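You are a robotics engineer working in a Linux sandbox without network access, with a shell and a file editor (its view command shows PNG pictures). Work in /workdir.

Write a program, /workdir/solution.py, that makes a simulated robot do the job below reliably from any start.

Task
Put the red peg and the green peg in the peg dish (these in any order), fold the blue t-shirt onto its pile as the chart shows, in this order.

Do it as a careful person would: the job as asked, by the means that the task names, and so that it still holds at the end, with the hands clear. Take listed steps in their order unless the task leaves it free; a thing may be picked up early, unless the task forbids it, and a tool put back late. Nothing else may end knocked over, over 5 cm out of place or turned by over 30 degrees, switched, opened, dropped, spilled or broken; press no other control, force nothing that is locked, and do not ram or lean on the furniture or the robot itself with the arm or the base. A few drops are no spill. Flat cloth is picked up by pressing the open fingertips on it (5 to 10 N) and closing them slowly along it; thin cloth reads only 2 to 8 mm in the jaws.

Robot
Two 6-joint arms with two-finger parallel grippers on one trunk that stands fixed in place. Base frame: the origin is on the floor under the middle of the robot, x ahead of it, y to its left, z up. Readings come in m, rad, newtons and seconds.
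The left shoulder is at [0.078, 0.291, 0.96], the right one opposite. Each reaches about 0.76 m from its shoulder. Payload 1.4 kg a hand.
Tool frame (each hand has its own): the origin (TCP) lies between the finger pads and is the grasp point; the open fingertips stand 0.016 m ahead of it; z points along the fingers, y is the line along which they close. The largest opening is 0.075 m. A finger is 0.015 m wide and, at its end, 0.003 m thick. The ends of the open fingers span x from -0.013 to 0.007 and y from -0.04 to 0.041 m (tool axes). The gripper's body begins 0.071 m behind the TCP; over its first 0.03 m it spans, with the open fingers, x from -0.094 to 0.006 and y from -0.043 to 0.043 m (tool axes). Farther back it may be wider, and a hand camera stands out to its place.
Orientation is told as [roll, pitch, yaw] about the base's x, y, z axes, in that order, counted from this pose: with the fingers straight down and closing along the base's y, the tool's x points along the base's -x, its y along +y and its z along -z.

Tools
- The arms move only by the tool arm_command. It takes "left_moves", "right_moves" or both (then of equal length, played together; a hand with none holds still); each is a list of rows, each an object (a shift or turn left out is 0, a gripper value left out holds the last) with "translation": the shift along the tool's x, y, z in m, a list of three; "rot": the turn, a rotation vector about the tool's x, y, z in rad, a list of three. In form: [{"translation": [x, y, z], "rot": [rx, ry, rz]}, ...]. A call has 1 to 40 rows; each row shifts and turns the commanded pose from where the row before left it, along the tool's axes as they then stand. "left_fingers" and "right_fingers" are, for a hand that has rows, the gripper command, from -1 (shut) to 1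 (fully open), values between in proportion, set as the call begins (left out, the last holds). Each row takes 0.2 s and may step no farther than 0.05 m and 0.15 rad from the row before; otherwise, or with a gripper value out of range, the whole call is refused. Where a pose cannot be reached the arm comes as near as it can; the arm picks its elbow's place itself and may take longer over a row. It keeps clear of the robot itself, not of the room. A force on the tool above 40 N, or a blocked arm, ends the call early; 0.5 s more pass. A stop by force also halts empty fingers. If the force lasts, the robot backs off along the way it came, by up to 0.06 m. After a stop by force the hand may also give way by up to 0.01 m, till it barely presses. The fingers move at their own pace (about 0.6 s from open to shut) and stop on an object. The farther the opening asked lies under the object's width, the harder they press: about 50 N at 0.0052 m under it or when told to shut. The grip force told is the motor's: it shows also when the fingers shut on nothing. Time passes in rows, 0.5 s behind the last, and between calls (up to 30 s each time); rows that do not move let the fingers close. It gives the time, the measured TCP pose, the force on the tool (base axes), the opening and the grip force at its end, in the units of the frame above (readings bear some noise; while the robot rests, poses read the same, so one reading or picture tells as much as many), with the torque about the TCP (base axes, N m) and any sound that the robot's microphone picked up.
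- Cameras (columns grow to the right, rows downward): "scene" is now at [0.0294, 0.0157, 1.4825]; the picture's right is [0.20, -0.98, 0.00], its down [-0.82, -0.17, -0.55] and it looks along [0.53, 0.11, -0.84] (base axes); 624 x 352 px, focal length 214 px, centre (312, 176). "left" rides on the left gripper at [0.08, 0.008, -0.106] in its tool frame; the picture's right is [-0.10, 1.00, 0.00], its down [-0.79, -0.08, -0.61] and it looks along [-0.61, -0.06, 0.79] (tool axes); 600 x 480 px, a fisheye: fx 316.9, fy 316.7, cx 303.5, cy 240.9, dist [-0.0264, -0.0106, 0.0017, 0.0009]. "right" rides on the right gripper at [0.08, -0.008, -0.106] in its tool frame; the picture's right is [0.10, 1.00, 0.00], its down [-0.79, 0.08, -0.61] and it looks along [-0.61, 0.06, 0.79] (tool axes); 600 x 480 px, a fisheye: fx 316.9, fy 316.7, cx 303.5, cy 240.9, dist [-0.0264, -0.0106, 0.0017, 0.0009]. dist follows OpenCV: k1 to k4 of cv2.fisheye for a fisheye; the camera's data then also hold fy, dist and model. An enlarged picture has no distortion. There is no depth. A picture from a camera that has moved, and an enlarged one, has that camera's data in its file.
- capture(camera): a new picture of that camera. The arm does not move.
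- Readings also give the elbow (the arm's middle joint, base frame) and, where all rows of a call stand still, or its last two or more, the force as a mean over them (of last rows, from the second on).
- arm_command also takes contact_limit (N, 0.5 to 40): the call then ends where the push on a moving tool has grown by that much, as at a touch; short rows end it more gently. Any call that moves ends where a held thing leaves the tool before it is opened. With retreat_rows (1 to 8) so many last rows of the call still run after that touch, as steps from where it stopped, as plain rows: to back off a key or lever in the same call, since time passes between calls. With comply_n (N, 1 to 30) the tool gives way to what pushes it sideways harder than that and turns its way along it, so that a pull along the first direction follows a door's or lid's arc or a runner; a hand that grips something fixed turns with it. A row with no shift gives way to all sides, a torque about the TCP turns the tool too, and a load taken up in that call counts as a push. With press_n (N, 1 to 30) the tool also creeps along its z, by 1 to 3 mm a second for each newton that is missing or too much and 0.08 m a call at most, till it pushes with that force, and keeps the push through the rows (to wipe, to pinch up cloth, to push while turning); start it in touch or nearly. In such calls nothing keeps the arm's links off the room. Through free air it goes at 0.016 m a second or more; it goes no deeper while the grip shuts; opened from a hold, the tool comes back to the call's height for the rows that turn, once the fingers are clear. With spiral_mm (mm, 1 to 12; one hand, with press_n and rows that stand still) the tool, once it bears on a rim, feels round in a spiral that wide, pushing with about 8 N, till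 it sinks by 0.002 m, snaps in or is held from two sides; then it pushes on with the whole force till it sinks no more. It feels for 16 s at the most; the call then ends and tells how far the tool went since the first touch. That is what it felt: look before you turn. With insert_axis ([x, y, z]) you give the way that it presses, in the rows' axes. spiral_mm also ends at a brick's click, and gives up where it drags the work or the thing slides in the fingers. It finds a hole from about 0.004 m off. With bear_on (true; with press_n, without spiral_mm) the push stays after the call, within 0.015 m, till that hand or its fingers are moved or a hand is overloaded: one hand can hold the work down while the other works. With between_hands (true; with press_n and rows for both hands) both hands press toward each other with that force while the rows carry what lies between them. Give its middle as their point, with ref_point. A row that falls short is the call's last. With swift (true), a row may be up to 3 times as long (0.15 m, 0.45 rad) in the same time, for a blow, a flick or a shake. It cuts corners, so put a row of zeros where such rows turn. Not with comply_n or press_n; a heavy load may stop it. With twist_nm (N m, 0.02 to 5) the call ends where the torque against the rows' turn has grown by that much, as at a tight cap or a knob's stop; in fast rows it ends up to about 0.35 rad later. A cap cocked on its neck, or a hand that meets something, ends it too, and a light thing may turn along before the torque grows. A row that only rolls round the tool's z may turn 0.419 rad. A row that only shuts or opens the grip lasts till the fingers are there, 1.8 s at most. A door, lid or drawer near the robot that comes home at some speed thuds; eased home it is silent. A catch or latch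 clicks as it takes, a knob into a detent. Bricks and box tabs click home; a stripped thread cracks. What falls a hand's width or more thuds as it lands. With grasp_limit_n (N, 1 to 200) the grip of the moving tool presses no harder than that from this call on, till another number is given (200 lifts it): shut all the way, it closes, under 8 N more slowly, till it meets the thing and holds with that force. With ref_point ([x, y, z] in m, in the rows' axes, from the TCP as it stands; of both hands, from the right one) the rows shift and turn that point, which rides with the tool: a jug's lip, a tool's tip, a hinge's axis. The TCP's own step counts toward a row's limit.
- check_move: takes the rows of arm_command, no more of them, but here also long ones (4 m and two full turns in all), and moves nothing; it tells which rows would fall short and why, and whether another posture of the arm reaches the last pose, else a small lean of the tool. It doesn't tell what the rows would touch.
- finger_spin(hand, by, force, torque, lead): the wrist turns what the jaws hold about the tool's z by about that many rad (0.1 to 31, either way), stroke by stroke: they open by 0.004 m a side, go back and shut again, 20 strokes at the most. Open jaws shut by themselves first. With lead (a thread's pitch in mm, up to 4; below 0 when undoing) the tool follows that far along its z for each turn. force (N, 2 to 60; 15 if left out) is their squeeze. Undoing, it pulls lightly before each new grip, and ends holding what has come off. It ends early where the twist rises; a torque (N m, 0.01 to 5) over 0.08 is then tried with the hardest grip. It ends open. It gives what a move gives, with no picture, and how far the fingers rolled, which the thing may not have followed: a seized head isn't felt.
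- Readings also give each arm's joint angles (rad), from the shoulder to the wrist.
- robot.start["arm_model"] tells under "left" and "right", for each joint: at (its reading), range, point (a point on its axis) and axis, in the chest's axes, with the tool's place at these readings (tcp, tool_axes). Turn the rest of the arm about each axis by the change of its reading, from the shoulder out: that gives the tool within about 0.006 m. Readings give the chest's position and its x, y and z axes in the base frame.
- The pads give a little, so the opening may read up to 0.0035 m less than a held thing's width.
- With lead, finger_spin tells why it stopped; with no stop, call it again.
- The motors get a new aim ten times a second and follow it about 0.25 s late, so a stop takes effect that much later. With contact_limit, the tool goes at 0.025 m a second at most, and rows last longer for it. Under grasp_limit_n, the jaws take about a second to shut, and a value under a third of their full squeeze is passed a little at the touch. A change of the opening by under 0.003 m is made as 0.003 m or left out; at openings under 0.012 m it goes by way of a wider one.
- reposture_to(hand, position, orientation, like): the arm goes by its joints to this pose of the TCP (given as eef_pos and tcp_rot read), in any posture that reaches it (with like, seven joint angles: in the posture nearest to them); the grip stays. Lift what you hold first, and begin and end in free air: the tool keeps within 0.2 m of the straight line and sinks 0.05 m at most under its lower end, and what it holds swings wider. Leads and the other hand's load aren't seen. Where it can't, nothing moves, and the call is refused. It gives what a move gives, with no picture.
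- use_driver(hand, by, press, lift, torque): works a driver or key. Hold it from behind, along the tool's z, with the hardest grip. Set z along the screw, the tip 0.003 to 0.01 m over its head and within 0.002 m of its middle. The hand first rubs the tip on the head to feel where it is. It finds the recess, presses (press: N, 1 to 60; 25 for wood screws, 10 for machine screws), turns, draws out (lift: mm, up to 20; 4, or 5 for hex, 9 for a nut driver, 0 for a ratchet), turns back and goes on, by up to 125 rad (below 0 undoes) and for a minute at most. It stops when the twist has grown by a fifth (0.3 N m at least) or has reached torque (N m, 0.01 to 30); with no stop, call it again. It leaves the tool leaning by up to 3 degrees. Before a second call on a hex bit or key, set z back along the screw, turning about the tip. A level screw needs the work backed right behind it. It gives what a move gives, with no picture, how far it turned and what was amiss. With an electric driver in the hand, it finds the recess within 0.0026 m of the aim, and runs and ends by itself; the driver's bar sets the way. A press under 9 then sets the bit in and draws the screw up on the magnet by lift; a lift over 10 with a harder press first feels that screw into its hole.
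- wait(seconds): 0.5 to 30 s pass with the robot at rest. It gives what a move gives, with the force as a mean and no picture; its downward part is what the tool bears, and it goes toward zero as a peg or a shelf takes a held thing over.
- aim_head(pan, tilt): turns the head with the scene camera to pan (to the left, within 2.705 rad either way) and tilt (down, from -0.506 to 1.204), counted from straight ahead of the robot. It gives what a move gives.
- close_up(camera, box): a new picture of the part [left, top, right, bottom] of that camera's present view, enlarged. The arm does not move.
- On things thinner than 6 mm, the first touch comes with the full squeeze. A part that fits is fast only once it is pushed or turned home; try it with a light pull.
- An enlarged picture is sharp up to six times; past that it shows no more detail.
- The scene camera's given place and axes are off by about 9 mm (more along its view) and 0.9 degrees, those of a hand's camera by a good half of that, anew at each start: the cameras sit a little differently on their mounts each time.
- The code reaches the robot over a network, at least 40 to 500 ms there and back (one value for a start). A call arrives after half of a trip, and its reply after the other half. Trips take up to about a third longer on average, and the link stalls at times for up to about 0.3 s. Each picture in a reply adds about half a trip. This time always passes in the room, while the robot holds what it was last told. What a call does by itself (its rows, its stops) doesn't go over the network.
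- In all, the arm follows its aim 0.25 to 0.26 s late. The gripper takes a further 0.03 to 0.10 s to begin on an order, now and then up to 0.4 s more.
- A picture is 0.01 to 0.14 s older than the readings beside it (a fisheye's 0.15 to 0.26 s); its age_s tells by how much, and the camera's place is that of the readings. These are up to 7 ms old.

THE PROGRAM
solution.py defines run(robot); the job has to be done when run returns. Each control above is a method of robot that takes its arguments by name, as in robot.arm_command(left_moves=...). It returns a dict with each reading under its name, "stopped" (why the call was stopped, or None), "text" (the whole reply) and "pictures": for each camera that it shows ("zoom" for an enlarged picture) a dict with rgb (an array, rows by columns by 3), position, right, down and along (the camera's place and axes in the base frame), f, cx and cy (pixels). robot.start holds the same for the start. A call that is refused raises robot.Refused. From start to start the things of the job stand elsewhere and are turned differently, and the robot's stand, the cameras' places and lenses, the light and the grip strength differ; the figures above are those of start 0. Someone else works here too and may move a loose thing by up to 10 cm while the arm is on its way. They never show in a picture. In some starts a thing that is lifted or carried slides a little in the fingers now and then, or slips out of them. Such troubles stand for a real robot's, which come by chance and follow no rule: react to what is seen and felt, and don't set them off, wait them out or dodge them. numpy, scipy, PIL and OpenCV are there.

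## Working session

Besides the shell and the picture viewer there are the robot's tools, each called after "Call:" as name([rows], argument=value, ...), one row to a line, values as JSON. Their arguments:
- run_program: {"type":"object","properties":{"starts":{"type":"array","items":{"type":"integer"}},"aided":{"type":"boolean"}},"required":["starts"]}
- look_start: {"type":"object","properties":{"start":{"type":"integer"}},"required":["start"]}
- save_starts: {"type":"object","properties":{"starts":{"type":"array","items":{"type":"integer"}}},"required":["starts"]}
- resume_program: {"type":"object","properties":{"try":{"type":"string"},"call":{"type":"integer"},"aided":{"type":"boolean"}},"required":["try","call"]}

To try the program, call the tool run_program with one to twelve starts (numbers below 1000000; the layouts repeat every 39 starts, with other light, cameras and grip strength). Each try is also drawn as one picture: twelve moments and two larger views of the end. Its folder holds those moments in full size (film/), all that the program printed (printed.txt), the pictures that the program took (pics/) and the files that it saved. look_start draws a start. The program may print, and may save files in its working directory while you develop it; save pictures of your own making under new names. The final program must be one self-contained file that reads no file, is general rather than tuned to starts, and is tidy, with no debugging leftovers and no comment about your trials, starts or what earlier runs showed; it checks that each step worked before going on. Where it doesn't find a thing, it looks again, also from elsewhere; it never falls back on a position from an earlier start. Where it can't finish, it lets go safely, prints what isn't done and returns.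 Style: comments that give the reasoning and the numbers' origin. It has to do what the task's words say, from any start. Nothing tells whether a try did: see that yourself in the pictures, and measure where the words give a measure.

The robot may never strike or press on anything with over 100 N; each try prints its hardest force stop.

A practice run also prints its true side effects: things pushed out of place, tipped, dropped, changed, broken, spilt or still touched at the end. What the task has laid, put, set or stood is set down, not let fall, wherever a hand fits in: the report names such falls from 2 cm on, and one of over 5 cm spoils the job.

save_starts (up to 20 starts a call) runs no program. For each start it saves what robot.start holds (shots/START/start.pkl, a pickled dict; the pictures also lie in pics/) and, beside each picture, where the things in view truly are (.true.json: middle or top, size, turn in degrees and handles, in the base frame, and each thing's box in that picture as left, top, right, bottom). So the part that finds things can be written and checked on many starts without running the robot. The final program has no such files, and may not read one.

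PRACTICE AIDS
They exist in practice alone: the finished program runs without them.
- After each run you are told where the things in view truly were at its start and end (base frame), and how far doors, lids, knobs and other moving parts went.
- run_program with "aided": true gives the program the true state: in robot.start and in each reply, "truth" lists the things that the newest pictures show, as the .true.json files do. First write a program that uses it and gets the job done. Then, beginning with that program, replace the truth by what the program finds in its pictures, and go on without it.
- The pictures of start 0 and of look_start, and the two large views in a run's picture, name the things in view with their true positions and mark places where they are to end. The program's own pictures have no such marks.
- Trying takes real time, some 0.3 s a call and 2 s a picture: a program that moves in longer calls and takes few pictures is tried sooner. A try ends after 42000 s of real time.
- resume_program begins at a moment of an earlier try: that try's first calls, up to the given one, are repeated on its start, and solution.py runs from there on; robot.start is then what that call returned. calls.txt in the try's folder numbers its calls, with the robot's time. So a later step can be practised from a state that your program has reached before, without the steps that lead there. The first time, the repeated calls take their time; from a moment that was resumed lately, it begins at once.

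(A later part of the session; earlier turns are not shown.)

```bash
cd /workdir; cat p/f_pegs.py p/f_push.py
```

```text
# ---------------------------------------------------------------- the table and the pegs
PEG_HEIGHT, DISH_FLOOR, DISH_RIM, PILE_TOP = 0.016, TABLE + 0.004, TABLE + 0.03, TABLE + 0.042


class Table:
    """Where things are, as the head camera last saw them with the arms parked."""

    def __init__(self, body):
        self.body = body
        body.park()
        body.robot.aim_head(pan=0.0, tilt=1.0)
        self.depth = self.chart = self.pile = None
        self.survey()

    def survey(self):
        self.body.park()
        view = self.view = self.body.scene()
        cloths, self.dish = find_cloths(view), find_dish(view)
        if not cloths or self.dish is None:
            raise Trouble('the shirt or the dish is not in sight')
        room, things = self.body.room, np.any(cloths + [self.dish], 0)
        if self.depth is None:
            self.depth = find_front(view, things)
            self.chart = find_chart(view, things, self.depth)
            room.put('chart', self.chart, TABLE + 0.27)
        self.shirt = cloths[0]
        self.pile = hull(cloths[-1]) if len(cloths) > 1 else np.zeros(MAP_SHAPE, bool)
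        room.put('pile', self.pile, PILE_TOP)
        room.put('dish', self.dish & ~grown(self.dish, -0.006), DISH_RIM)

    def free_ground(self):
        """Map of the distance to the nearest thing or edge."""
        return np.minimum(distance_to(self.shirt | self.pile | self.dish | self.chart), self.depth)


def find_peg(view, colour, allowed):
    """Middle and direction of the peg of that colour within a map region, or None."""
    mask, vivid, light = view.on_level(TABLE + PEG_HEIGHT / 2, getattr(view, colour), view.vivid, view.light)
    found = parts(grown(grown(mask & allowed, 0.006), -0.006), 0.0003)
    for part in sorted(found, key=lambda part: -np.percentile(vivid[part], 90)):
        middle, size, _ = rectangle(part)
        on_table = np.percentile(light[grown(part, 0.03) & ~part], 75) > np.log(120)
        if size[0] < 0.045 and size[1] < 0.11 and on_table:
            return middle, bearing(np.linalg.eigh(np.cov(MAP_POINTS[part].T))[1][:, 1])
    return None


def peg_route(room, peg, goals, max_tilt):
    """The best hand, and its grips on a peg and at one of some goals (point, direction, slack).

    Both grips have nearly the same tilt, so that the peg comes down level.
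    """
    best = (np.inf, None)
    for hand in BOTH:
        cost, q = grips(room, hand, at_height(peg[0], TABLE), peg[1] + np.pi / 2, 0.25, max_tilt)
        for point, direction, slack in goals if len(q) else []:
            cost_to, q_to = grips(room, hand, point, direction + np.pi / 2, slack, max_tilt)
            tilt, tilt_to = (forward(hand, a)[1][:, 2, 0] for a in (q, q_to))
            total = cost[:, None] + cost_to + np.where(np.abs(tilt[:, None] - tilt_to) < 0.14, 0, np.inf)
            if total.size and total.min() < best[0]:
                i, j = np.unravel_index(np.argmin(total), total.shape)
                best = (total.min(), (hand, q[i], q_to[j]))
    return best[1]


def peg_goals(table, colour):
    """Places for a peg in the dish, and free spots on the way there for a change of hands."""
    middle, _, turn = rectangle(table.dish)
    other = find_peg(table.view, 'green' if colour == 'red' else 'red', grown(table.dish, -0.01))
    # The pegs lie side by side, 0.022 m to either side of the dish's middle.
    ways = turn + np.pi / 2 * np.arange(4)
    if other is not None:
        ways = [min(other[1] + np.pi * np.arange(2),
                    key=lambda way: across(heading(way)) @ (other[0] - middle))]
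    free = MAP_POINTS[(table.free_ground() > 0.06) & (MAP_POINTS[..., 0] > 0.24)][::41]
    spots = free[np.argsort(length(free - [0.3, 0.05]))[:40:4]]
    return ([(at_height(middle + 0.022 * across(heading(way)), DISH_FLOOR), way, 0.5) for way in ways],
            [(at_height(spot, TABLE), 0.0, np.pi / 2) for spot in spots])


def has_peg(body, hand):
    return 0.008 < body.opening(hand) < 0.024


def set_peg_down(body, hand, place):
    body.press({hand: place}, 4.0)
    body.fingers([hand], 0.032, grasp_limit_n=200)
    body.lead({hand: [place + 0.06 * UP]})


def carry_peg(body, table, colour, peg):
    """One try to bring a peg into the dish, or else to where the other hand reaches it."""
    in_dish, on_the_way = peg_goals(table, colour)
    # Look from close by, since the peg may have been moved and the head camera is 0.02 m off.
    for _ in range(3):
        for max_tilt, direct in itertools.product((0.5, 0.75), (True, False)):
            goals = in_dish if direct else [g for g in on_the_way if length(g[0][:2] - peg[0]) > 0.15]
            if route := peg_route(body.room, peg, goals, max_tilt):
                break
        else:
            raise Trouble(f'the {colour} peg is out of reach')
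        hand, grip, goal = route
        body.park([1 - hand])
        body.transit({hand: shifted(hand, grip, 0.06 * UP)}, opening=FULL_OPENING)
        planned, peg = peg, find_peg(body.hand_view(hand), colour, length(MAP_POINTS - peg[0]) < 0.15)
        note('peg', colour, planned, 'hand', hand, 'dish', bool(direct), 'seen', peg)  #dev
        if peg is None:
            return
        if length(peg[0] - planned[0]) < 0.025 and abs(wrap(peg[1] - planned[1], np.pi)) < 0.2:
            break
    low = forward(hand, grip)[0] + at_height(peg[0] - planned[0], 0.0)
    with body.room.touching('pile', 'dish'):        # the grip was planned clear of them, as the head sees all three
        body.press({hand: low}, 5.0, opening=0.042)
    body.grasp(hand, 25)
    body.lead({hand: [low + 0.06 * UP]}, opening=None if has_peg(body, hand) else 0.042)
    if has_peg(body, hand):
        body.transit({hand: shifted(hand, goal, 0.06 * UP)}, speed=0.24)
    if not has_peg(body, hand):
        return
    low = forward(hand, goal)[0]
    if direct:
        dish = find_dish(body.hand_view(hand))
        note('dish', rectangle(table.dish)[0], dish is not None and rectangle(dish))  #dev
        if dish is not None and rectangle(dish)[1][0] > 0.1:
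            low[:2] += rectangle(dish)[0] - rectangle(table.dish)[0]
            body.room.put('dish', dish & ~grown(dish, -0.006), DISH_RIM)
    set_peg_down(body, hand, low)


def put_pegs(body, table):
    for _ in range(10):
        reach = (table.depth > 0) & (length(MAP_POINTS) < 0.9) & ~table.chart & ~table.pile
        pegs = {colour: find_peg(table.view, colour, reach) for colour in ('red', 'green')}
        loose = [colour for colour, peg in pegs.items()
                 if peg is None or sample(distance_to(table.dish), peg[0]) > -0.008]
        if not loose:
            return
        found = [colour for colour in loose if pegs[colour]]
        if not found:
            raise Trouble(f'the {loose[0]} peg is not in sight')
        with contextlib.suppress(Blocked):
            carry_peg(body, table, found[0], pegs[found[0]])
        for hand in BOTH:
            if has_peg(body, hand):
                free = MAP_POINTS[(table.free_ground() > 0.06) & (MAP_POINTS[..., 0] > 0.28)]
                set_peg_down(body, hand, at_height(free[np.argmin(length(free - body.tip(hand)[:2]))], TABLE))
        table.survey()
    raise Trouble('the pegs are not in the dish')


# ---------------------------------------------------------------- sliding the pile and the dish
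# Both may stand where the shirt has to be spread, and the pile where only one hand reaches it.
# They are slid as far as need be, and back again in the end.
PILE_SIZE, DISH_SIZE = np.array([0.212, 0.176]), np.array([0.13, 0.12])
PUSH_GAP = 0.035        # the fingers come down this far from a side, which covers the head camera's error
CORNERS = np.array([[1, 1], [-1, 1], [-1, -1], [1, -1], [1, 1]]) / 2
# All pushes that are considered: the way, the side, the slant off its normal (with more, the
# fingers slide along the side), and the turn on the way.
WAYS, SIDES, SLANTS, TURNS = (a.ravel() for a in np.meshgrid(
    np.geomspace(0.008, 0.22, 13), np.arange(4) * np.pi / 2, np.linspace(-0.25, 0.25, 5),
    np.linspace(-3, 3, 5), indexing='ij'))
TURNS = TURNS * WAYS


def placed(points, middle, angle):
    """Points (ahead, to the left) of a thing, for one or many poses of it."""
    ahead = heading(np.asarray(angle))[..., None, :]
    return middle[..., None, :] + points[:, :1] * ahead + points[:, 1:] * across(ahead)


def drawing_path(body, start, goal, top):
    """The best hand, and its joints on the way, for drawing a flat thing from one middle and angle to another."""
    shares, best = np.linspace(0, 1, 7), (np.inf, None)
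    turns = shares * wrap(goal[1] - start[1])
    tracks = placed(np.array([[0, 0], [-0.03, 0], [-0.06, 0], [0.04, 0]]),
                    start[0] + np.outer(shares, goal[0] - start[0]), start[1] + turns)
    for hand, k in itertools.product(BOTH, range(tracks.shape[1])):
        track = at_height(tracks[:, k] + body.offset(hand), top)
        costs, poses = grips(body.room, hand, track[0], start[1] + np.pi / 2, np.pi / 2, 0.5, turns[-1])
        axes = forward(hand, poses)[1]
        path = inverse(hand, track[:, None], np.array([turned(axes, turn) for turn in turns]))
        costs += (0.15 * k + 10 * beyond(np.maximum(JOINT_MIN - path, path - JOINT_MAX)).max((0, 2))
                  + 100 * beyond(MARGIN - body.room.clearance(forward(hand, path)[2])).max((0, 2)))
        if costs.size and costs.min() < best[0]:
            best = (costs.min(), (hand, path[:, np.argmin(costs)]))
    if best[1] is None:
        raise Blocked('a thing that has to be slid is out of reach')
    note('drag hand', best[1][0], 'cost', best[0])  #dev
    return best[1]


def draw(body, start, goal, top, force):
    """Lay the open fingers on a flat thing and draw it over the table. Returns where its middle has got to."""
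    hand, path = drawing_path(body, start, goal, top)
    tips = forward(hand, path)[0]
    body.transit({hand: shifted(hand, path[0], 0.06 * UP)}, opening=FULL_OPENING)
    body.press({hand: tips[0]}, force)
    # The soft arm trails a dragging command by some 0.001 m for each newton, so that reaches farther.
    error, lead = body.tip(hand) - tips[0], at_height(0.001 * force * unit((tips[-1] - tips[0])[:2]), 0.0)
    rows = np.tile(body.joints(), (len(path), 1, 1))
    rows[1:, hand] = [pressing(hand, shifted(hand, q, error + lead), force) for q in path[1:]]
    body.play(rows, [hand], 0.1)
    note('drag short', tips[-1] + error - body.tip(hand))  #dev
    middle = goal[0] + (body.tip(hand) - error - tips[-1])[:2]
    body.lead({hand: [body.tip(hand) + 0.06 * UP]})
    body.park()
    return middle


class Box:
    """The pile or the dish: where it stands, where it was found, and how it is slid."""

    def __init__(self, body, name, colour_map, size, top, middle, angle):
        self.body, self.name, self.colour_map, self.size, self.top = body, name, colour_map, size, top
        self.middle, self.angle = middle, angle
        self.border = along_border(CORNERS * size, 0.012)
        self.shortfall = {}                 # by how much pushes fell short, for each hand and side
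        self.beside = np.zeros(MAP_SHAPE, bool)     # map of what has its colour but is no part of it
        self.locate()
        self.home = (self.middle, self.angle)

    def locate(self):
        """Look for the box round where it should be.

        The head sees the near sides low and the far sides high, so the outline is taken at
        two thirds of the height. A shirt on top makes that up to 0.01 m wider all round.
        """
        view = self.body.scene(self.middle + 0.27 * heading(np.arange(8) * np.pi / 4))
        seen = self.colour_map(view, (TABLE + 2 * self.top) / 3) & ~self.beside
        fits = [fit_shape(grown(seen, -rim), self.border, self.middle, self.angle, 0.12, 0.5) for rim in (0, 0.01)]
        misfit, self.middle, self.angle = min(fits, key=lambda fit: fit[0])
        note(self.name, self.middle, np.degrees(self.angle), 'misfit', misfit)  #dev
        if misfit > 0.016:
            raise Trouble(f'the {self.name} is not in sight')
        corners = placed(CORNERS * self.size, self.middle, self.angle)
        self.map = polygon(corners)
        self.cover = hull(self.map | polygon(view.cast(view.pixels(at_height(corners, self.top)), TABLE)))
        self.body.room.put(self.name, self.map, self.top)

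    def from_home(self, middle, angle):
        return length(middle - self.home[0]) + self.size[0] / 2 * np.abs(wrap(angle - self.home[1]))

    def best_pose(self, cost):
        """Of the poses within 0.35 m and 0.4 rad of the present one, that of the least cost."""
        x, y, turn = (a.ravel() for a in np.meshgrid(*[np.linspace(-0.35, 0.35, 71)] * 2, np.linspace(-0.4, 0.4, 9)))
        middles, angles = self.middle + np.stack([x, y], -1), self.angle + turn
        best = np.argmin(cost(middles, angles))
        return middles[best], angles[best]

    def drag(self, cost):
        """Draw the box to the pose of the least cost. At 13 N the folded shirts hold better on each other than on the table."""
        for _ in range(3):
            middle, angle = self.best_pose(cost)
            note('drag goal', middle, np.degrees(angle), 'cost', cost(self.middle, self.angle), '->', cost(middle, angle))  #dev
            if cost(self.middle, self.angle) < cost(middle, angle) + 0.018:
                return
            with self.body.room.touching(self.name):
                self.middle, self.angle = draw(self.body, (self.middle, self.angle), (middle, angle), self.top, 13.0), angle
            self.locate()

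    def _contacts(self):
        """Where each push meets its side, and whether that is possible.

        Friction under a sliding box acts at its corners, so a force whose line passes the middle
        at d bends its way by d / (half diagonal)^2 for each metre. Two fingertips carry the
        force anywhere between them.
        """
        inward, across_side = heading(self.angle + SIDES), np.abs(np.sin(SIDES)) > 0.5
        deep, wide = self.size[1 * across_side] / 2, self.size[1 * ~across_side] / 2
        wanted = -((deep ** 2 + wide ** 2) * TURNS / WAYS + deep * np.sin(SLANTS)) / np.cos(SLANTS)
        aside = np.clip(wanted, 0.055 - wide, wide - 0.055)
        return aside[:, None] * across(inward) - deep[:, None] * inward, np.abs(wanted - aside) < 0.03

    def _pose(self, k, contact):
        """The best hand, joints and opening with which push k begins, or None.

        The flat side of the fingers faces the box, or their slanting side if they lean well
        back. Where they lean sideways for reach they are brought together, so that the upper
        fingertip stays below the top of the lowest shirt.
        """
        inward = heading(self.angle + SIDES[k])
        lead, lean = (a.ravel() for a in np.meshgrid([-0.05, -0.2, 0.55], np.linspace(-0.7, 0.7, 15)))
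        axes = tool_axes(bearing(inward) + np.pi * (lead < 0), lead)
        axes = Rotation.from_rotvec(np.outer(lean, at_height(inward, 0.0))).as_matrix() @ axes
        opening = np.minimum(FULL_OPENING, 0.01 / (np.abs(np.sin(lean)) + 1e-6))
        heights = TABLE + 0.009 + opening / 2 * np.abs(np.sin(lean))
        tips = np.stack([self.middle + contact - PUSH_GAP * inward, self._track(k, contact)[-1]])
        q = inverse(BOTH[:, None, None], at_height(tips, 0.0)[:, None] + np.outer(heights, UP),
                    np.stack([axes, turned(axes, TURNS[k])]))
        spare = np.minimum(q - JOINT_MIN, JOINT_MAX - q).min((1, 3))
        cost = 2 * lean ** 2 + (lead + 0.2) ** 2 + 2 * np.maximum(0.2 - spare, 0)
        for hand, way in sorted(zip(*np.nonzero(spare > 0.02)), key=cost.__getitem__)[:6]:
            if self.body.room.clearance(forward(hand, q[hand, :, way])[2]).min() > MARGIN / 2:
                return hand, q[hand, 0, way], opening[way]
        return None

    def _track(self, k, contact):
        shares = np.linspace(0, 1, 5)
        ahead = heading(self.angle + SIDES[k] + SLANTS[k] + shares * TURNS[k] / 2)
        return (self.middle + shares[:, None] * WAYS[k] * ahead
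                + length(contact) * heading(bearing(contact) + shares * TURNS[k]))

    def _plan(self, cost, room_left):
        """The first of the two pushes that lower the cost most, or None if none is worth making."""
        contacts, possible = self._contacts()
        _, short, spots = np.unique(np.round(contacts / 0.03), True, True, axis=0)
        possible &= np.array([self._pose(k, contacts[k]) is not None for k in short])[spots.ravel()]
        pushes = np.flatnonzero(possible)
        effort = 0.008 + WAYS[pushes] * (0.02 + 0.2 * SLANTS[pushes] ** 2) + 0.01 * np.abs(TURNS[pushes])

        def after(middle, angle):
            return (middle + WAYS[pushes, None] * heading(angle + (SIDES + SLANTS + TURNS / 2)[pushes]),
                    angle + TURNS[pushes])

        middles, angles = after(self.middle, self.angle)
        once = cost(middles, angles)
        twice = np.min(cost(*after(middles[:, None], angles[:, None])) + effort, -1, initial=np.inf)
        total = effort + np.minimum(once, 0.92 * twice + 0.08 * once) + 3 * np.maximum(-room_left(middles), 0)
        for best in np.argsort(total)[:200]:
            if total[best] > cost(self.middle, self.angle) - 0.006:
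                break
            if pose := self._pose(pushes[best], contacts[pushes[best]]):
                return pushes[best], contacts[pushes[best]], *pose
        return None

    def push(self, cost, free):
        """Push the box by its sides to where the cost of its middle and angle is least.

        free maps the distance to other things and to the table's edge.
        """
        body, spare = self.body, min(sample(free, self.middle), self.size[1] / 2 + 0.01)
        for _ in range(8):
            with body.room.touching(self.name):
                plan = self._plan(cost, lambda middles: sample(free, middles) - spare)
            if not plan:
                return
            k, contact, hand, q, opening = plan
            inward, key, track = heading(self.angle + SIDES[k]), (hand, SIDES[k]), self._track(k, contact)
            goal = track[-1] - length(contact) * heading(bearing(contact) + TURNS[k])
            note('push', self.name, 'side', round(SIDES[k] / np.pi * 2), 'slant', SLANTS[k], 'way', WAYS[k], 'turn', np.degrees(TURNS[k]), 'expect', goal, 'hand', hand, 'opening', opening, 'short', self.shortfall.get(key))  #dev
            above = (self.top - TABLE + 0.03) * UP
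            body.transit({hand: shifted(hand, q, above)}, opening=opening)
            tip, axes, _ = forward(hand, q)
            track = tip + at_height(track - track[0] + (PUSH_GAP + self.shortfall.get(key, 0.0)) * inward, 0.0)
            back = track[-1] - at_height(0.025 * inward, 0.0)
            turns = np.array([turned(axes, share * TURNS[k]) for share in (0, 0, 0, 0.25, 0.5, 0.75, 1, 1, 1)])
            with body.room.touching(self.name):
                body.lead({hand: [tip + 0.025 * UP, tip, *track, back, back + above]}, turns={hand: turns},
                          speed=[0.12, 0.04, 0.06] + [0.1] * 5 + [0.2])
            body.room.put(self.name, self.map | (length(MAP_POINTS - goal) < self.size[0] / 2), self.top)
            body.park()
            self.middle, self.angle = goal, self.angle + TURNS[k]
            self.locate()
            self.shortfall[key] = np.clip(self.shortfall.get(key, 0.0) + (goal - self.middle) @ inward, -0.025, 0.03)


def find_pile(body, table):
    """The pile is the print with an outline of the right size round it; its angle is that of the collar."""
    view = body.scene(MAP_POINTS[grown(table.shirt | table.pile, 0.03)][::50])
    cloth, border = cloth_map(view, PILE_TOP - 0.014), along_border(CORNERS * PILE_SIZE, 0.012)
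    fits = [fit_shape(cloth, border, sun, angle, 0.024, 0.4) for sun, angle in find_prints(view, PILE_TOP)]
    if not fits:
        raise Trouble('the pile is not in sight')
    return Box(body, 'pile', cloth_map, PILE_SIZE, PILE_TOP, *min(fits, key=lambda fit: fit[0])[1:])
```

```bash
cd /workdir; cat p/g_cloth.py p/i_fold.py p/j_run.py
```

```text
# ---------------------------------------------------------------- handling cloth
PINCH_OPENING, PINCH_FORCE = 0.04, 6.0    # the ridge between the jaws is half the opening high
PINCH_TILT = 0.45                         # fingers that lean more slide over the cloth
PINCH_REACH = 0.565                       # from the waist, with that tilt
HOVER = 0.07                              # fingertips pass over any fold at this height


def within(cloth, tip, least=0.022):
    """The point nearest to a tip of the cloth at which both fingertips are on it."""
    inner = MAP_POINTS[grown(cloth, -0.014)]
    gaps = length(inner - tip)
    return inner[np.argmin(np.where(gaps > least, gaps, 1))]


def chord(cloth, point, direction):
    """The first and the last place at which a line through a point lies on the cloth."""
    line = point + np.arange(-0.5, 0.5, CELL / 2)[:, None] * direction
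    line = line[sample(cloth.astype(float), line) > 0.5]
    if not len(line):
        raise Slip('the shirt does not lie as it should')
    return line[[0, -1]]


def seen_shift(view, cloth, point, guess, level):
    """How far the cloth round a point lies, in a hand's view, from where a map has it."""
    near = CELL * np.stack(np.mgrid[-32:33, -32:33], -1)
    around = point + guess + CELL * np.stack(np.mgrid[-50:51, -50:51], -1)
    shape = sample(cloth.astype(float), point + near)
    weight = np.exp(-(length(near) / 0.045) ** 2)
    blue = sample(cloth_map(view, level).astype(float), around)
    known = view.on_level(level, ~view.hidden, points=around)[0]
    misfit = sum(cv2.matchTemplate(a.astype(np.float32), b.astype(np.float32), cv2.TM_CCORR)
                 for a, b in ((known * blue, weight * (1 - shape)), (known * (1 - blue), weight * shape)))
    shifts = CELL * np.stack(np.mgrid[-18:19, -18:19], -1)
    misfit = misfit / weight.sum() + 20 * length(shifts) ** 2       # along a straight edge, stay
    note('shift', guess + shifts.reshape(-1, 2)[np.argmin(misfit)], 'misfit', misfit.min())  #dev
    return guess + shifts.reshape(-1, 2)[np.argmin(misfit)]


def reaches(body, hand, point, closing, slack):
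    """Whether a hand can pinch there; a grip that tilts too much or is hemmed in costs more than 2."""
    return np.any(grips(body.room, hand, at_height(point + body.offset(hand), TABLE), closing, slack, PINCH_TILT)[0] < 2)


def pinch_with(body, cloth, points, choices, level, opening, force):
    """Pinch the cloth at {hand: point of a map} with the best of {hand: (costs, joints)}.

    On the way down each hand's camera tells where that hand has its point, which is added to
    its offsets. Returns the joints chosen.
    """
    options = [choices.get(hand, (np.zeros(1), q[None])) for hand, q in enumerate(body.joints())]
    for wider in (0, 1.5 * MARGIN, 3 * MARGIN, np.inf):
        poses = best_pair(options, [HOVER * (hand in points) for hand in BOTH], wider)
        if poses is None:
            raise Blocked('the cloth is out of reach')
        with contextlib.suppress(Blocked):
            body.transit({hand: shifted(hand, poses[hand], HOVER * UP) for hand in points}, opening=opening)
            break
    places = {}
    for hand, point in points.items():
        guess = body.offset(hand)
        body.offsets[hand].append(seen_shift(body.hand_view(hand), cloth, point, guess, level))
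        tip, body.pinched[hand], _ = forward(hand, poses[hand])
        places[hand] = tip + at_height(body.offsets[hand][-1] - guess, 0.0)
        note('hover', hand, point, 'closing', np.degrees(bearing(body.pinched[hand][:, 1])), 'tilt', np.arccos(-body.pinched[hand][2, 2]))  #dev
    body.press(places, force)
    peek(body, points)  #dev
    body.fingers(points, 0.0)
    peek(body, points); note('reads', body.opening(LEFT), body.opening(RIGHT))  #dev
    check_hold(body, points)
    return poses


def pinch(body, cloth, picks, level=TABLE + 0.003, force=PINCH_FORCE, **manner):
    """Pinch the cloth up at {hand: (point of a map, direction of the jaws' travel, slack of that)}.

    Returns the points of the map that the hands have come to.
    """
    choices = {hand: grips(body.room, hand, at_height(point + body.offset(hand), level - 0.003), closing, slack, PINCH_TILT, **manner)
               for hand, (point, closing, slack) in picks.items()}
    pinch_with(body, cloth, {hand: pick[0] for hand, pick in picks.items()}, choices, level, PINCH_OPENING, force)
    return {hand: body.tip(hand)[:2] - body.offsets[hand][-1] for hand in picks}


def holds(body, hand):
    """Shut jaws read nothing, and one fold of the shirt 0.002 m."""
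    return 0.001 < body.opening(hand) < 0.025


def check_hold(body, hands):
    if not all(holds(body, hand) for hand in hands):
        raise Slip('the cloth is not in the fingers')


def finer(knots):
    """Four even steps from each row of a table to the next."""
    steps = np.linspace(0, len(knots) - 1, 4 * len(knots) - 3)[1:]
    return np.stack([np.interp(steps, np.arange(len(knots)), column) for column in knots.T], -1)


def carry(body, stops, speed=0.35, wrists=None):
    """Lead the held cloth through {hand: points}; the hands tilt as their reach requires.

    Two hands swing round their middle. They turn with the line between them, unless wrists
    tells for each hand and stop its spin about the upright and the vector by which it leans, in rad.
    """
    hands = sorted(stops)
    knots = np.stack([np.vstack([body.tip(hand), stops[hand]]) for hand in hands], 1)
    middle, half = knots.mean(1), knots[:, 0] - knots.mean(1)
    values = np.c_[middle, length(half[:, :2]), np.unwrap(bearing(half)), half[:, 2]]
    steps = finer(values)
    half = at_height(steps[:, 3:4] * heading(steps[:, 4]), steps[:, 5])
    axes = {}
    for hand in hands:
        turns = np.c_[steps[:, 4] - values[0, 4], np.zeros((len(steps), 2))] if wrists is None else finer(np.vstack([np.zeros(3), wrists[hand]]))
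        axes[hand] = np.array([leaned(turned(body.pinched[hand], turn[0]), turn[1:]) for turn in turns])
        body.pinched[hand] = turned(body.pinched[hand], turns[-1, 0])
    body.lead({hand: steps[:, :3] + sign * half for hand, sign in zip(hands, (1, -1))},
              0.012 if wrists is None else 0.04, axes, speed=speed)
    check_hold(body, hands)


def withdraw(body, hands, wipes=None):
    """Open the fingers, draw them off the ridge along their own line, and park the hands.

    Or else they wipe across the ridge by a vector, so that the rear finger lays it flat.
    """
    hands = [hand for hand in hands if not body.parked(hand)]
    if not hands:
        return
    body.fingers(hands, 0.03)
    tracks = {hand: body.tip(hand) + (np.outer([0.01, 0.03, 0.055], unit(0.3 * UP - body.pose(hand)[1][:, 2])) if wipes is None else
                                      at_height(np.outer([0.3, 0.6, 0.9, 1, 1], wipes[hand]), [0, 0, 0, 0.01, 0.05]))
              for hand in hands}
    body.lead(tracks, 0.05, speed=0.2 if wipes is None else 0.14)
    peek(body, hands)  #dev
    body.park(hands)


def spread_of(body):
    return length(body.tip(LEFT) - body.tip(RIGHT))


def abreast(middle, way, spread):
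    """Places of the two hands, some way apart, that go side by side along a way toward the robot."""
    return {hand: middle - SIDE[hand] * spread / 2 * across(way) for hand in BOTH}


def lift(body, places, height):
    """Lift the shirt clear of the table, and bring the hands to {hand: place} at a height."""
    clear = max(TABLE + 0.18, *(body.tip(hand)[2] for hand in places))
    carry(body, {hand: [at_height(body.tip(hand), clear), at_height(place, TABLE + height)]
                 for hand, place in places.items()}, speed=0.4)


def lay(body, ends, way, hung, laid, lowest=0.018, first=()):
    """Lay some length of the hanging shirt down while the hands go along a way to {hand: place}.

    The face that looks along the way goes down. The hands run ahead of the cloth at first, so
    that it leaves the table at 60 degrees and is drawn out flat. Each stop, also of those that
    come first, is a distance from the end and a height.
    """
    stops = [*first, (laid, hung + 0.01), (laid - 0.025, hung - 0.03), (0.23 * laid, hung - 0.49 * laid), (0.0, hung - 0.92 * laid)]
    carry(body, {hand: [at_height(end - back * way, TABLE + max(height, lowest)) for back, height in stops]
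                 for hand, end in ends.items()}, speed=0.3)


# ---------------------------------------------------------------- folding the shirt
INSET = 0.017           # pinches lie this far inside an edge, so that both fingertips are on the cloth
BENDS = 0.048           # the bend at a fold and that under the fingers take up this much of a flap
HEM_SHORT = -0.006


def fold_over(body, ways, thickness, lean, turning):
    """Carry what the hands hold over an arc, by {hand: vector}, onto cloth of some thickness.

    The ridge in the fingers stays upright while the flap turns over, so the edge ends curled back.
    To keep that curl plain and open, the fingers lean back, and the turning hands take on the
    mirror image of their grips.
    """
    arc = np.array([[0.08, 0, 0.4], [0.24, 0, 0.8], [0.5, 0, 1], [0.77, 0.3, 0.9], [0.96, 0.7, 0.45], [1, 1, 0]])
    stops = {hand: at_height(body.tip(hand)[:2] + arc[:, :1] * way,
                             TABLE + 0.005 + arc[:, 1:] @ [thickness, np.clip(0.35 * length(way), 0.04, 0.11)])
             for hand, way in ways.items()}
    spins = [2 * wrap(bearing(ways[hand]) - bearing(body.pinched[hand][:, 1]), np.pi) * (hand in turning) for hand in BOTH]
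    carry(body, stops, 0.2, [np.c_[np.minimum(np.arange(1, 7) / 4.6, 1) * spin, np.outer(lean * arc[:, 0], unit(ways[LEFT]))]
                             for spin in np.clip(spins, -1.3, 1.3)])
    look(body, 'folded'); peek(body, BOTH)  #dev


def fold_far_side(body, stage):
    """Fold the far side in by its hem corner and its sleeve, as far out on that as the hand reaches."""
    lie = Lie(stage.shirt(), stage)
    if not lie.neat:
        raise Slip('the shirt does not lie flat')
    sleeve_hand = 1 - lie.hem_hand
    corner = chord(lie.cloth, lie.at(0.12, 0.2), lie.up)[0] + 0.028 * lie.up
    corner = chord(lie.cloth, corner, lie.out)[1] - INSET * lie.out
    spots = [lie.at(out, up) for out, up in np.linspace([0.245, 0.305], [0.18, 0.335], 8)]
    spots = [within(lie.cloth, spot, 0.02 * (k == 0)) for k, spot in enumerate(spots)]
    picks = [(spot, bearing(lie.out) + 0.6 * SIDE[sleeve_hand], 0.5) for spot in spots]
    sleeve = next((pick for pick in picks if reaches(body, sleeve_hand, *pick)), picks[-1])
    points = pinch(body, lie.cloth, {lie.hem_hand: (corner, bearing(lie.out), 0.4), sleeve_hand: sleeve})
    # Soft folds bulge, most at the shoulder, so they are made tight. A flap of less than 0.078 m springs open.
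    widths = {lie.hem_hand: np.clip((corner - lie.fold) @ lie.inward + INSET - 0.078, 0.158, 0.172), sleeve_hand: FOLDED_WIDTH - 0.02}
    note('far fold: widths', widths, 'points', {hand: (point - lie.fold) @ lie.inward for hand, point in points.items()})  #dev
    fold_over(body, {hand: (BENDS - 2 * ((point - lie.fold) @ lie.inward - widths[hand])) * lie.inward
                     for hand, point in points.items()}, 0.018, 0.85, BOTH)
    withdraw(body, BOTH)
    return lie


def lower_corners(cloth, up, inset=INSET):
    """Picks at the two corners of the end opposite to up, the one nearer to the robot first,
    each with the side on which it lies; then the way up, the width and the length."""
    middle, up, wide, long = box_of(cloth, up)
    aside = across(up) * np.sign(across(up) @ middle)
    sides = chord(cloth, middle - (long / 2 - 0.035) * up, aside)
    sides += np.outer([1, -1], aside) * np.clip((length(sides[1] - sides[0]) - 0.14) / 2, 0.01, inset)      # two hands need 0.14 m
    corners = [chord(cloth, side, up)[0] + inset * up for side in sides]
    note('box', middle, np.degrees(bearing(up)), 'size', wide, long, 'fill', area(cloth) / wide / long, 'widths', np.array([length(np.diff(chord(cloth, middle + a * long * up, aside), axis=0))[0] for a in (-0.42, -0.2, 0, 0.2, 0.38)]))  #dev
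    return corners, np.sign(across(up) @ aside) * np.array([-1, 1]), middle, up, wide, long


def fold_hem_up(body, stage, lie):
    """Fold the hem of the strip up to the shoulders; the hand that has to reach across takes the near corner."""
    cloth = stage.shirt(0.008)
    corners, sides, middle, up, wide, long = lower_corners(cloth, lie.up)
    if abs(wide - FOLDED_WIDTH) > TOLERANCE or abs(long - SHIRT_LENGTH) > 2 * TOLERANCE:
        raise Slip('the sides are not folded in neatly')
    hands = (1 - lie.hem_hand, lie.hem_hand)
    points = pinch(body, cloth, {hand: (corner, bearing(up) - 0.6 * side, 0.4) for hand, corner, side in zip(hands, corners, sides)},
                   TABLE + 0.006)
    fold_over(body, {hand: (2 * (middle - points[hand]) @ up - HEM_SHORT - BENDS) * up + 0.004 * side * across(up)
                     for hand, side in zip(hands, sides)}, 0.022, 0.0, [lie.hem_hand])
    withdraw(body, BOTH, [0.06 * up] * 2)
    return up


def turn_round(body, stage, up):
    """Slide the folded shirt round till its collar points at the robot and the hands get at its sides."""
    goal = stage.middle + (0.11 - stage.middle @ stage.along) * stage.along
    goal += stage.out * min(0.39 - goal @ stage.out, sample(distance_to(stage.table.chart), goal) - 0.165)
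    for tries in range(3):
        middle, up, wide, long = box_of(stage.shirt(0.012), up)
        note('package', middle, np.degrees(bearing(up)), 'size', wide, long, 'goal', goal)  #dev
        if abs(wide - FOLDED_WIDTH) > TOLERANCE or abs(long - FOLDED_LENGTH) > 1.5 * TOLERANCE:
            raise Slip('the hem is not folded up neatly')
        if tries == 2 or length(middle - goal) < 0.025 and up @ stage.out < -0.985:
            return
        draw(body, (middle, bearing(-up)), (goal, bearing(stage.out)), TABLE + 0.008, 8.0)
        up = -stage.out


def fetch_pile(stage, package):
    """Draw the pile to where both hands reach its collar, as near to its own place as can be.

    Nearer to the robot than 0.39 m, no hand would get behind it to push it back.
    """
    pile, free = stage.pile, np.minimum(distance_to(package | stage.dish.map), stage.table.depth + 0.04)

    def cost(middle, angle):
        gap = sample(free, placed(pile.border[::4], middle, angle)).min(-1)
        tips = placed(np.outer(SIDE, [0, 0.075]) + [0.09, 0], middle, angle)
        return (0.05 * pile.from_home(middle, angle) + 0.3 * beyond(np.abs(wrap(angle - bearing(stage.out))) - 0.2)
                + 2 * beyond(0.04 - gap) + 2 * beyond(0.39 - middle[..., 0])
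                + 0.6 * beyond(length(tips - WAIST[:, :2]) - PINCH_REACH).sum(-1)
                + beyond(0.13 - sample(distance_to(stage.table.chart), tips)).sum(-1))

    pile.beside = package
    pile.locate()
    pile.drag(cost)
    pile.beside = np.zeros(MAP_SHAPE, bool)


def put_on_pile(body, stage):
    """Hang the folded shirt up by its fold and lay it on the pile from the collar on, which turns it over."""
    pile, cloth = stage.pile, stage.shirt(0.012)
    fetch_pile(stage, cloth)
    corners, sides, middle, up, wide, long = lower_corners(cloth, -stage.out, 0.015)
    points = pinch(body, cloth, {hand: (corners[np.argmin(sides * SIDE[hand])] - 0.012 * up, bearing(up), 0.12) for hand in BOTH}, TABLE + 0.012, 8.0, spin=0.8)
    collar, hung = heading(pile.angle), long - 0.02
    note('hung', hung, 'spread', spread_of(body), 'points', points); look(body, 'pinched')  #dev
    # Each stop is the way toward the robot, the height, and the lean of the fingers.
    rise = np.array([[0.008, TABLE + 0.06, 0.1], [0.04, TABLE + 0.16, 0.3], [0.07, PILE_TOP + hung + 0.04, 0.5]])
    fall = np.array([[-0.245, PILE_TOP + hung + 0.04, 0.6],
                     [-0.245, PILE_TOP + hung - 0.025, 0.6],
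                     [-0.19, PILE_TOP + hung - 0.055, 0.6],
                     [-0.125, PILE_TOP + 0.1, 0.7],
                     [-0.075, PILE_TOP + 0.05, 0.8],
                     [-0.035, PILE_TOP + 0.02, 0.8],
                     [0.0, PILE_TOP + 0.012, 0.8]])
    spin, stops = wrap(pile.angle - bearing(-up)), {}
    for hand, point in points.items():
        aside = (middle - point) @ across(up) + 0.005 * SIDE[hand]
        end = pile.middle + body.offset(hand) + aside * across(collar) - (long / 2 - 0.027) * collar
        stops[hand] = np.vstack([at_height(body.tip(hand)[:2] + rise[:, :1] * up - 0.004 * SIDE[hand] * across(up), rise[:, 1]),
                                 at_height(end - fall[:, :1] * collar, fall[:, 1])])
    wrists = np.vstack([np.c_[np.zeros(len(rise)), rise[:, 2:] * up], np.c_[np.full(len(fall), spin), -fall[:, 2:] * collar]])
    with body.room.touching('pile'):
        carry(body, {hand: stop[:4] for hand, stop in stops.items()}, 0.22, [wrists[:4]] * 2)
        body.pinched = [leaned(axes, wrists[3, 1:]) for axes in body.pinched]
        look(body, 'package'); peek(body, BOTH)  #dev
        carry(body, {hand: stop[4:] for hand, stop in stops.items()}, 0.2, [wrists[4:] - wrists[3]] * 2)
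        look(body, 'package'); peek(body, BOTH); note('ends', stops[LEFT][-1], stops[RIGHT][-1])  #dev
        withdraw(body, BOTH)
    pile.top = PILE_TOP + 0.025
    body.room.put('pile', pile.map, pile.top)
    body.scene(pile.middle + 0.2 * heading(np.arange(8) * np.pi / 4)); tell(body, 'ON PILE'); note('pile was', pile.middle, np.degrees(pile.angle)); slabs(body)  #dev


def with_retry(step, body, stage, *more):
    """Each step first checks how the shirt lies, so one that slipped can simply be begun again."""
    for last in (False, True):
        try:
            return step(body, stage, *more)
        except Slip as slip:
            note('SLIP', slip)  #dev
            put_down(body, stage)
            if last:
                raise


def fold_shirt(body, stage):
    for _ in range(ATTEMPTS):
        stage.clear()
        spread_out(body, stage)
        with contextlib.suppress(Slip):
            lie = with_retry(fold_far_side, body, stage)
            up = with_retry(fold_hem_up, body, stage, lie)
            turn_round(body, stage, up)
            return with_retry(put_on_pile, body, stage)
    raise Trouble('the shirt is not folded')


# ---------------------------------------------------------------- the job
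def run(robot):
    body, stage, left_to_do = Body(robot), None, ['the pegs into the dish', 'the shirt onto its pile']
    try:
        table = Table(body)
        put_pegs(body, table)
        del left_to_do[0]
        stage = Stage(body, table)
        fold_shirt(body, stage)
        del left_to_do[0]
    except (Trouble, robot.Refused) as trouble:
        print(f'Not done: {" and ".join(left_to_do)}, since {trouble}.')
        note(_tb.format_exc())  #dev
    try:
        if stage:
            put_down(body, stage)
            stage.restore()
        body.park()
    except (Trouble, robot.Refused) as trouble:
        print(f'Not done: tidying up, since {trouble}.')
        note(_tb.format_exc())  #dev
    note('ALL DONE', left_to_do); slabs(body)  #dev
```

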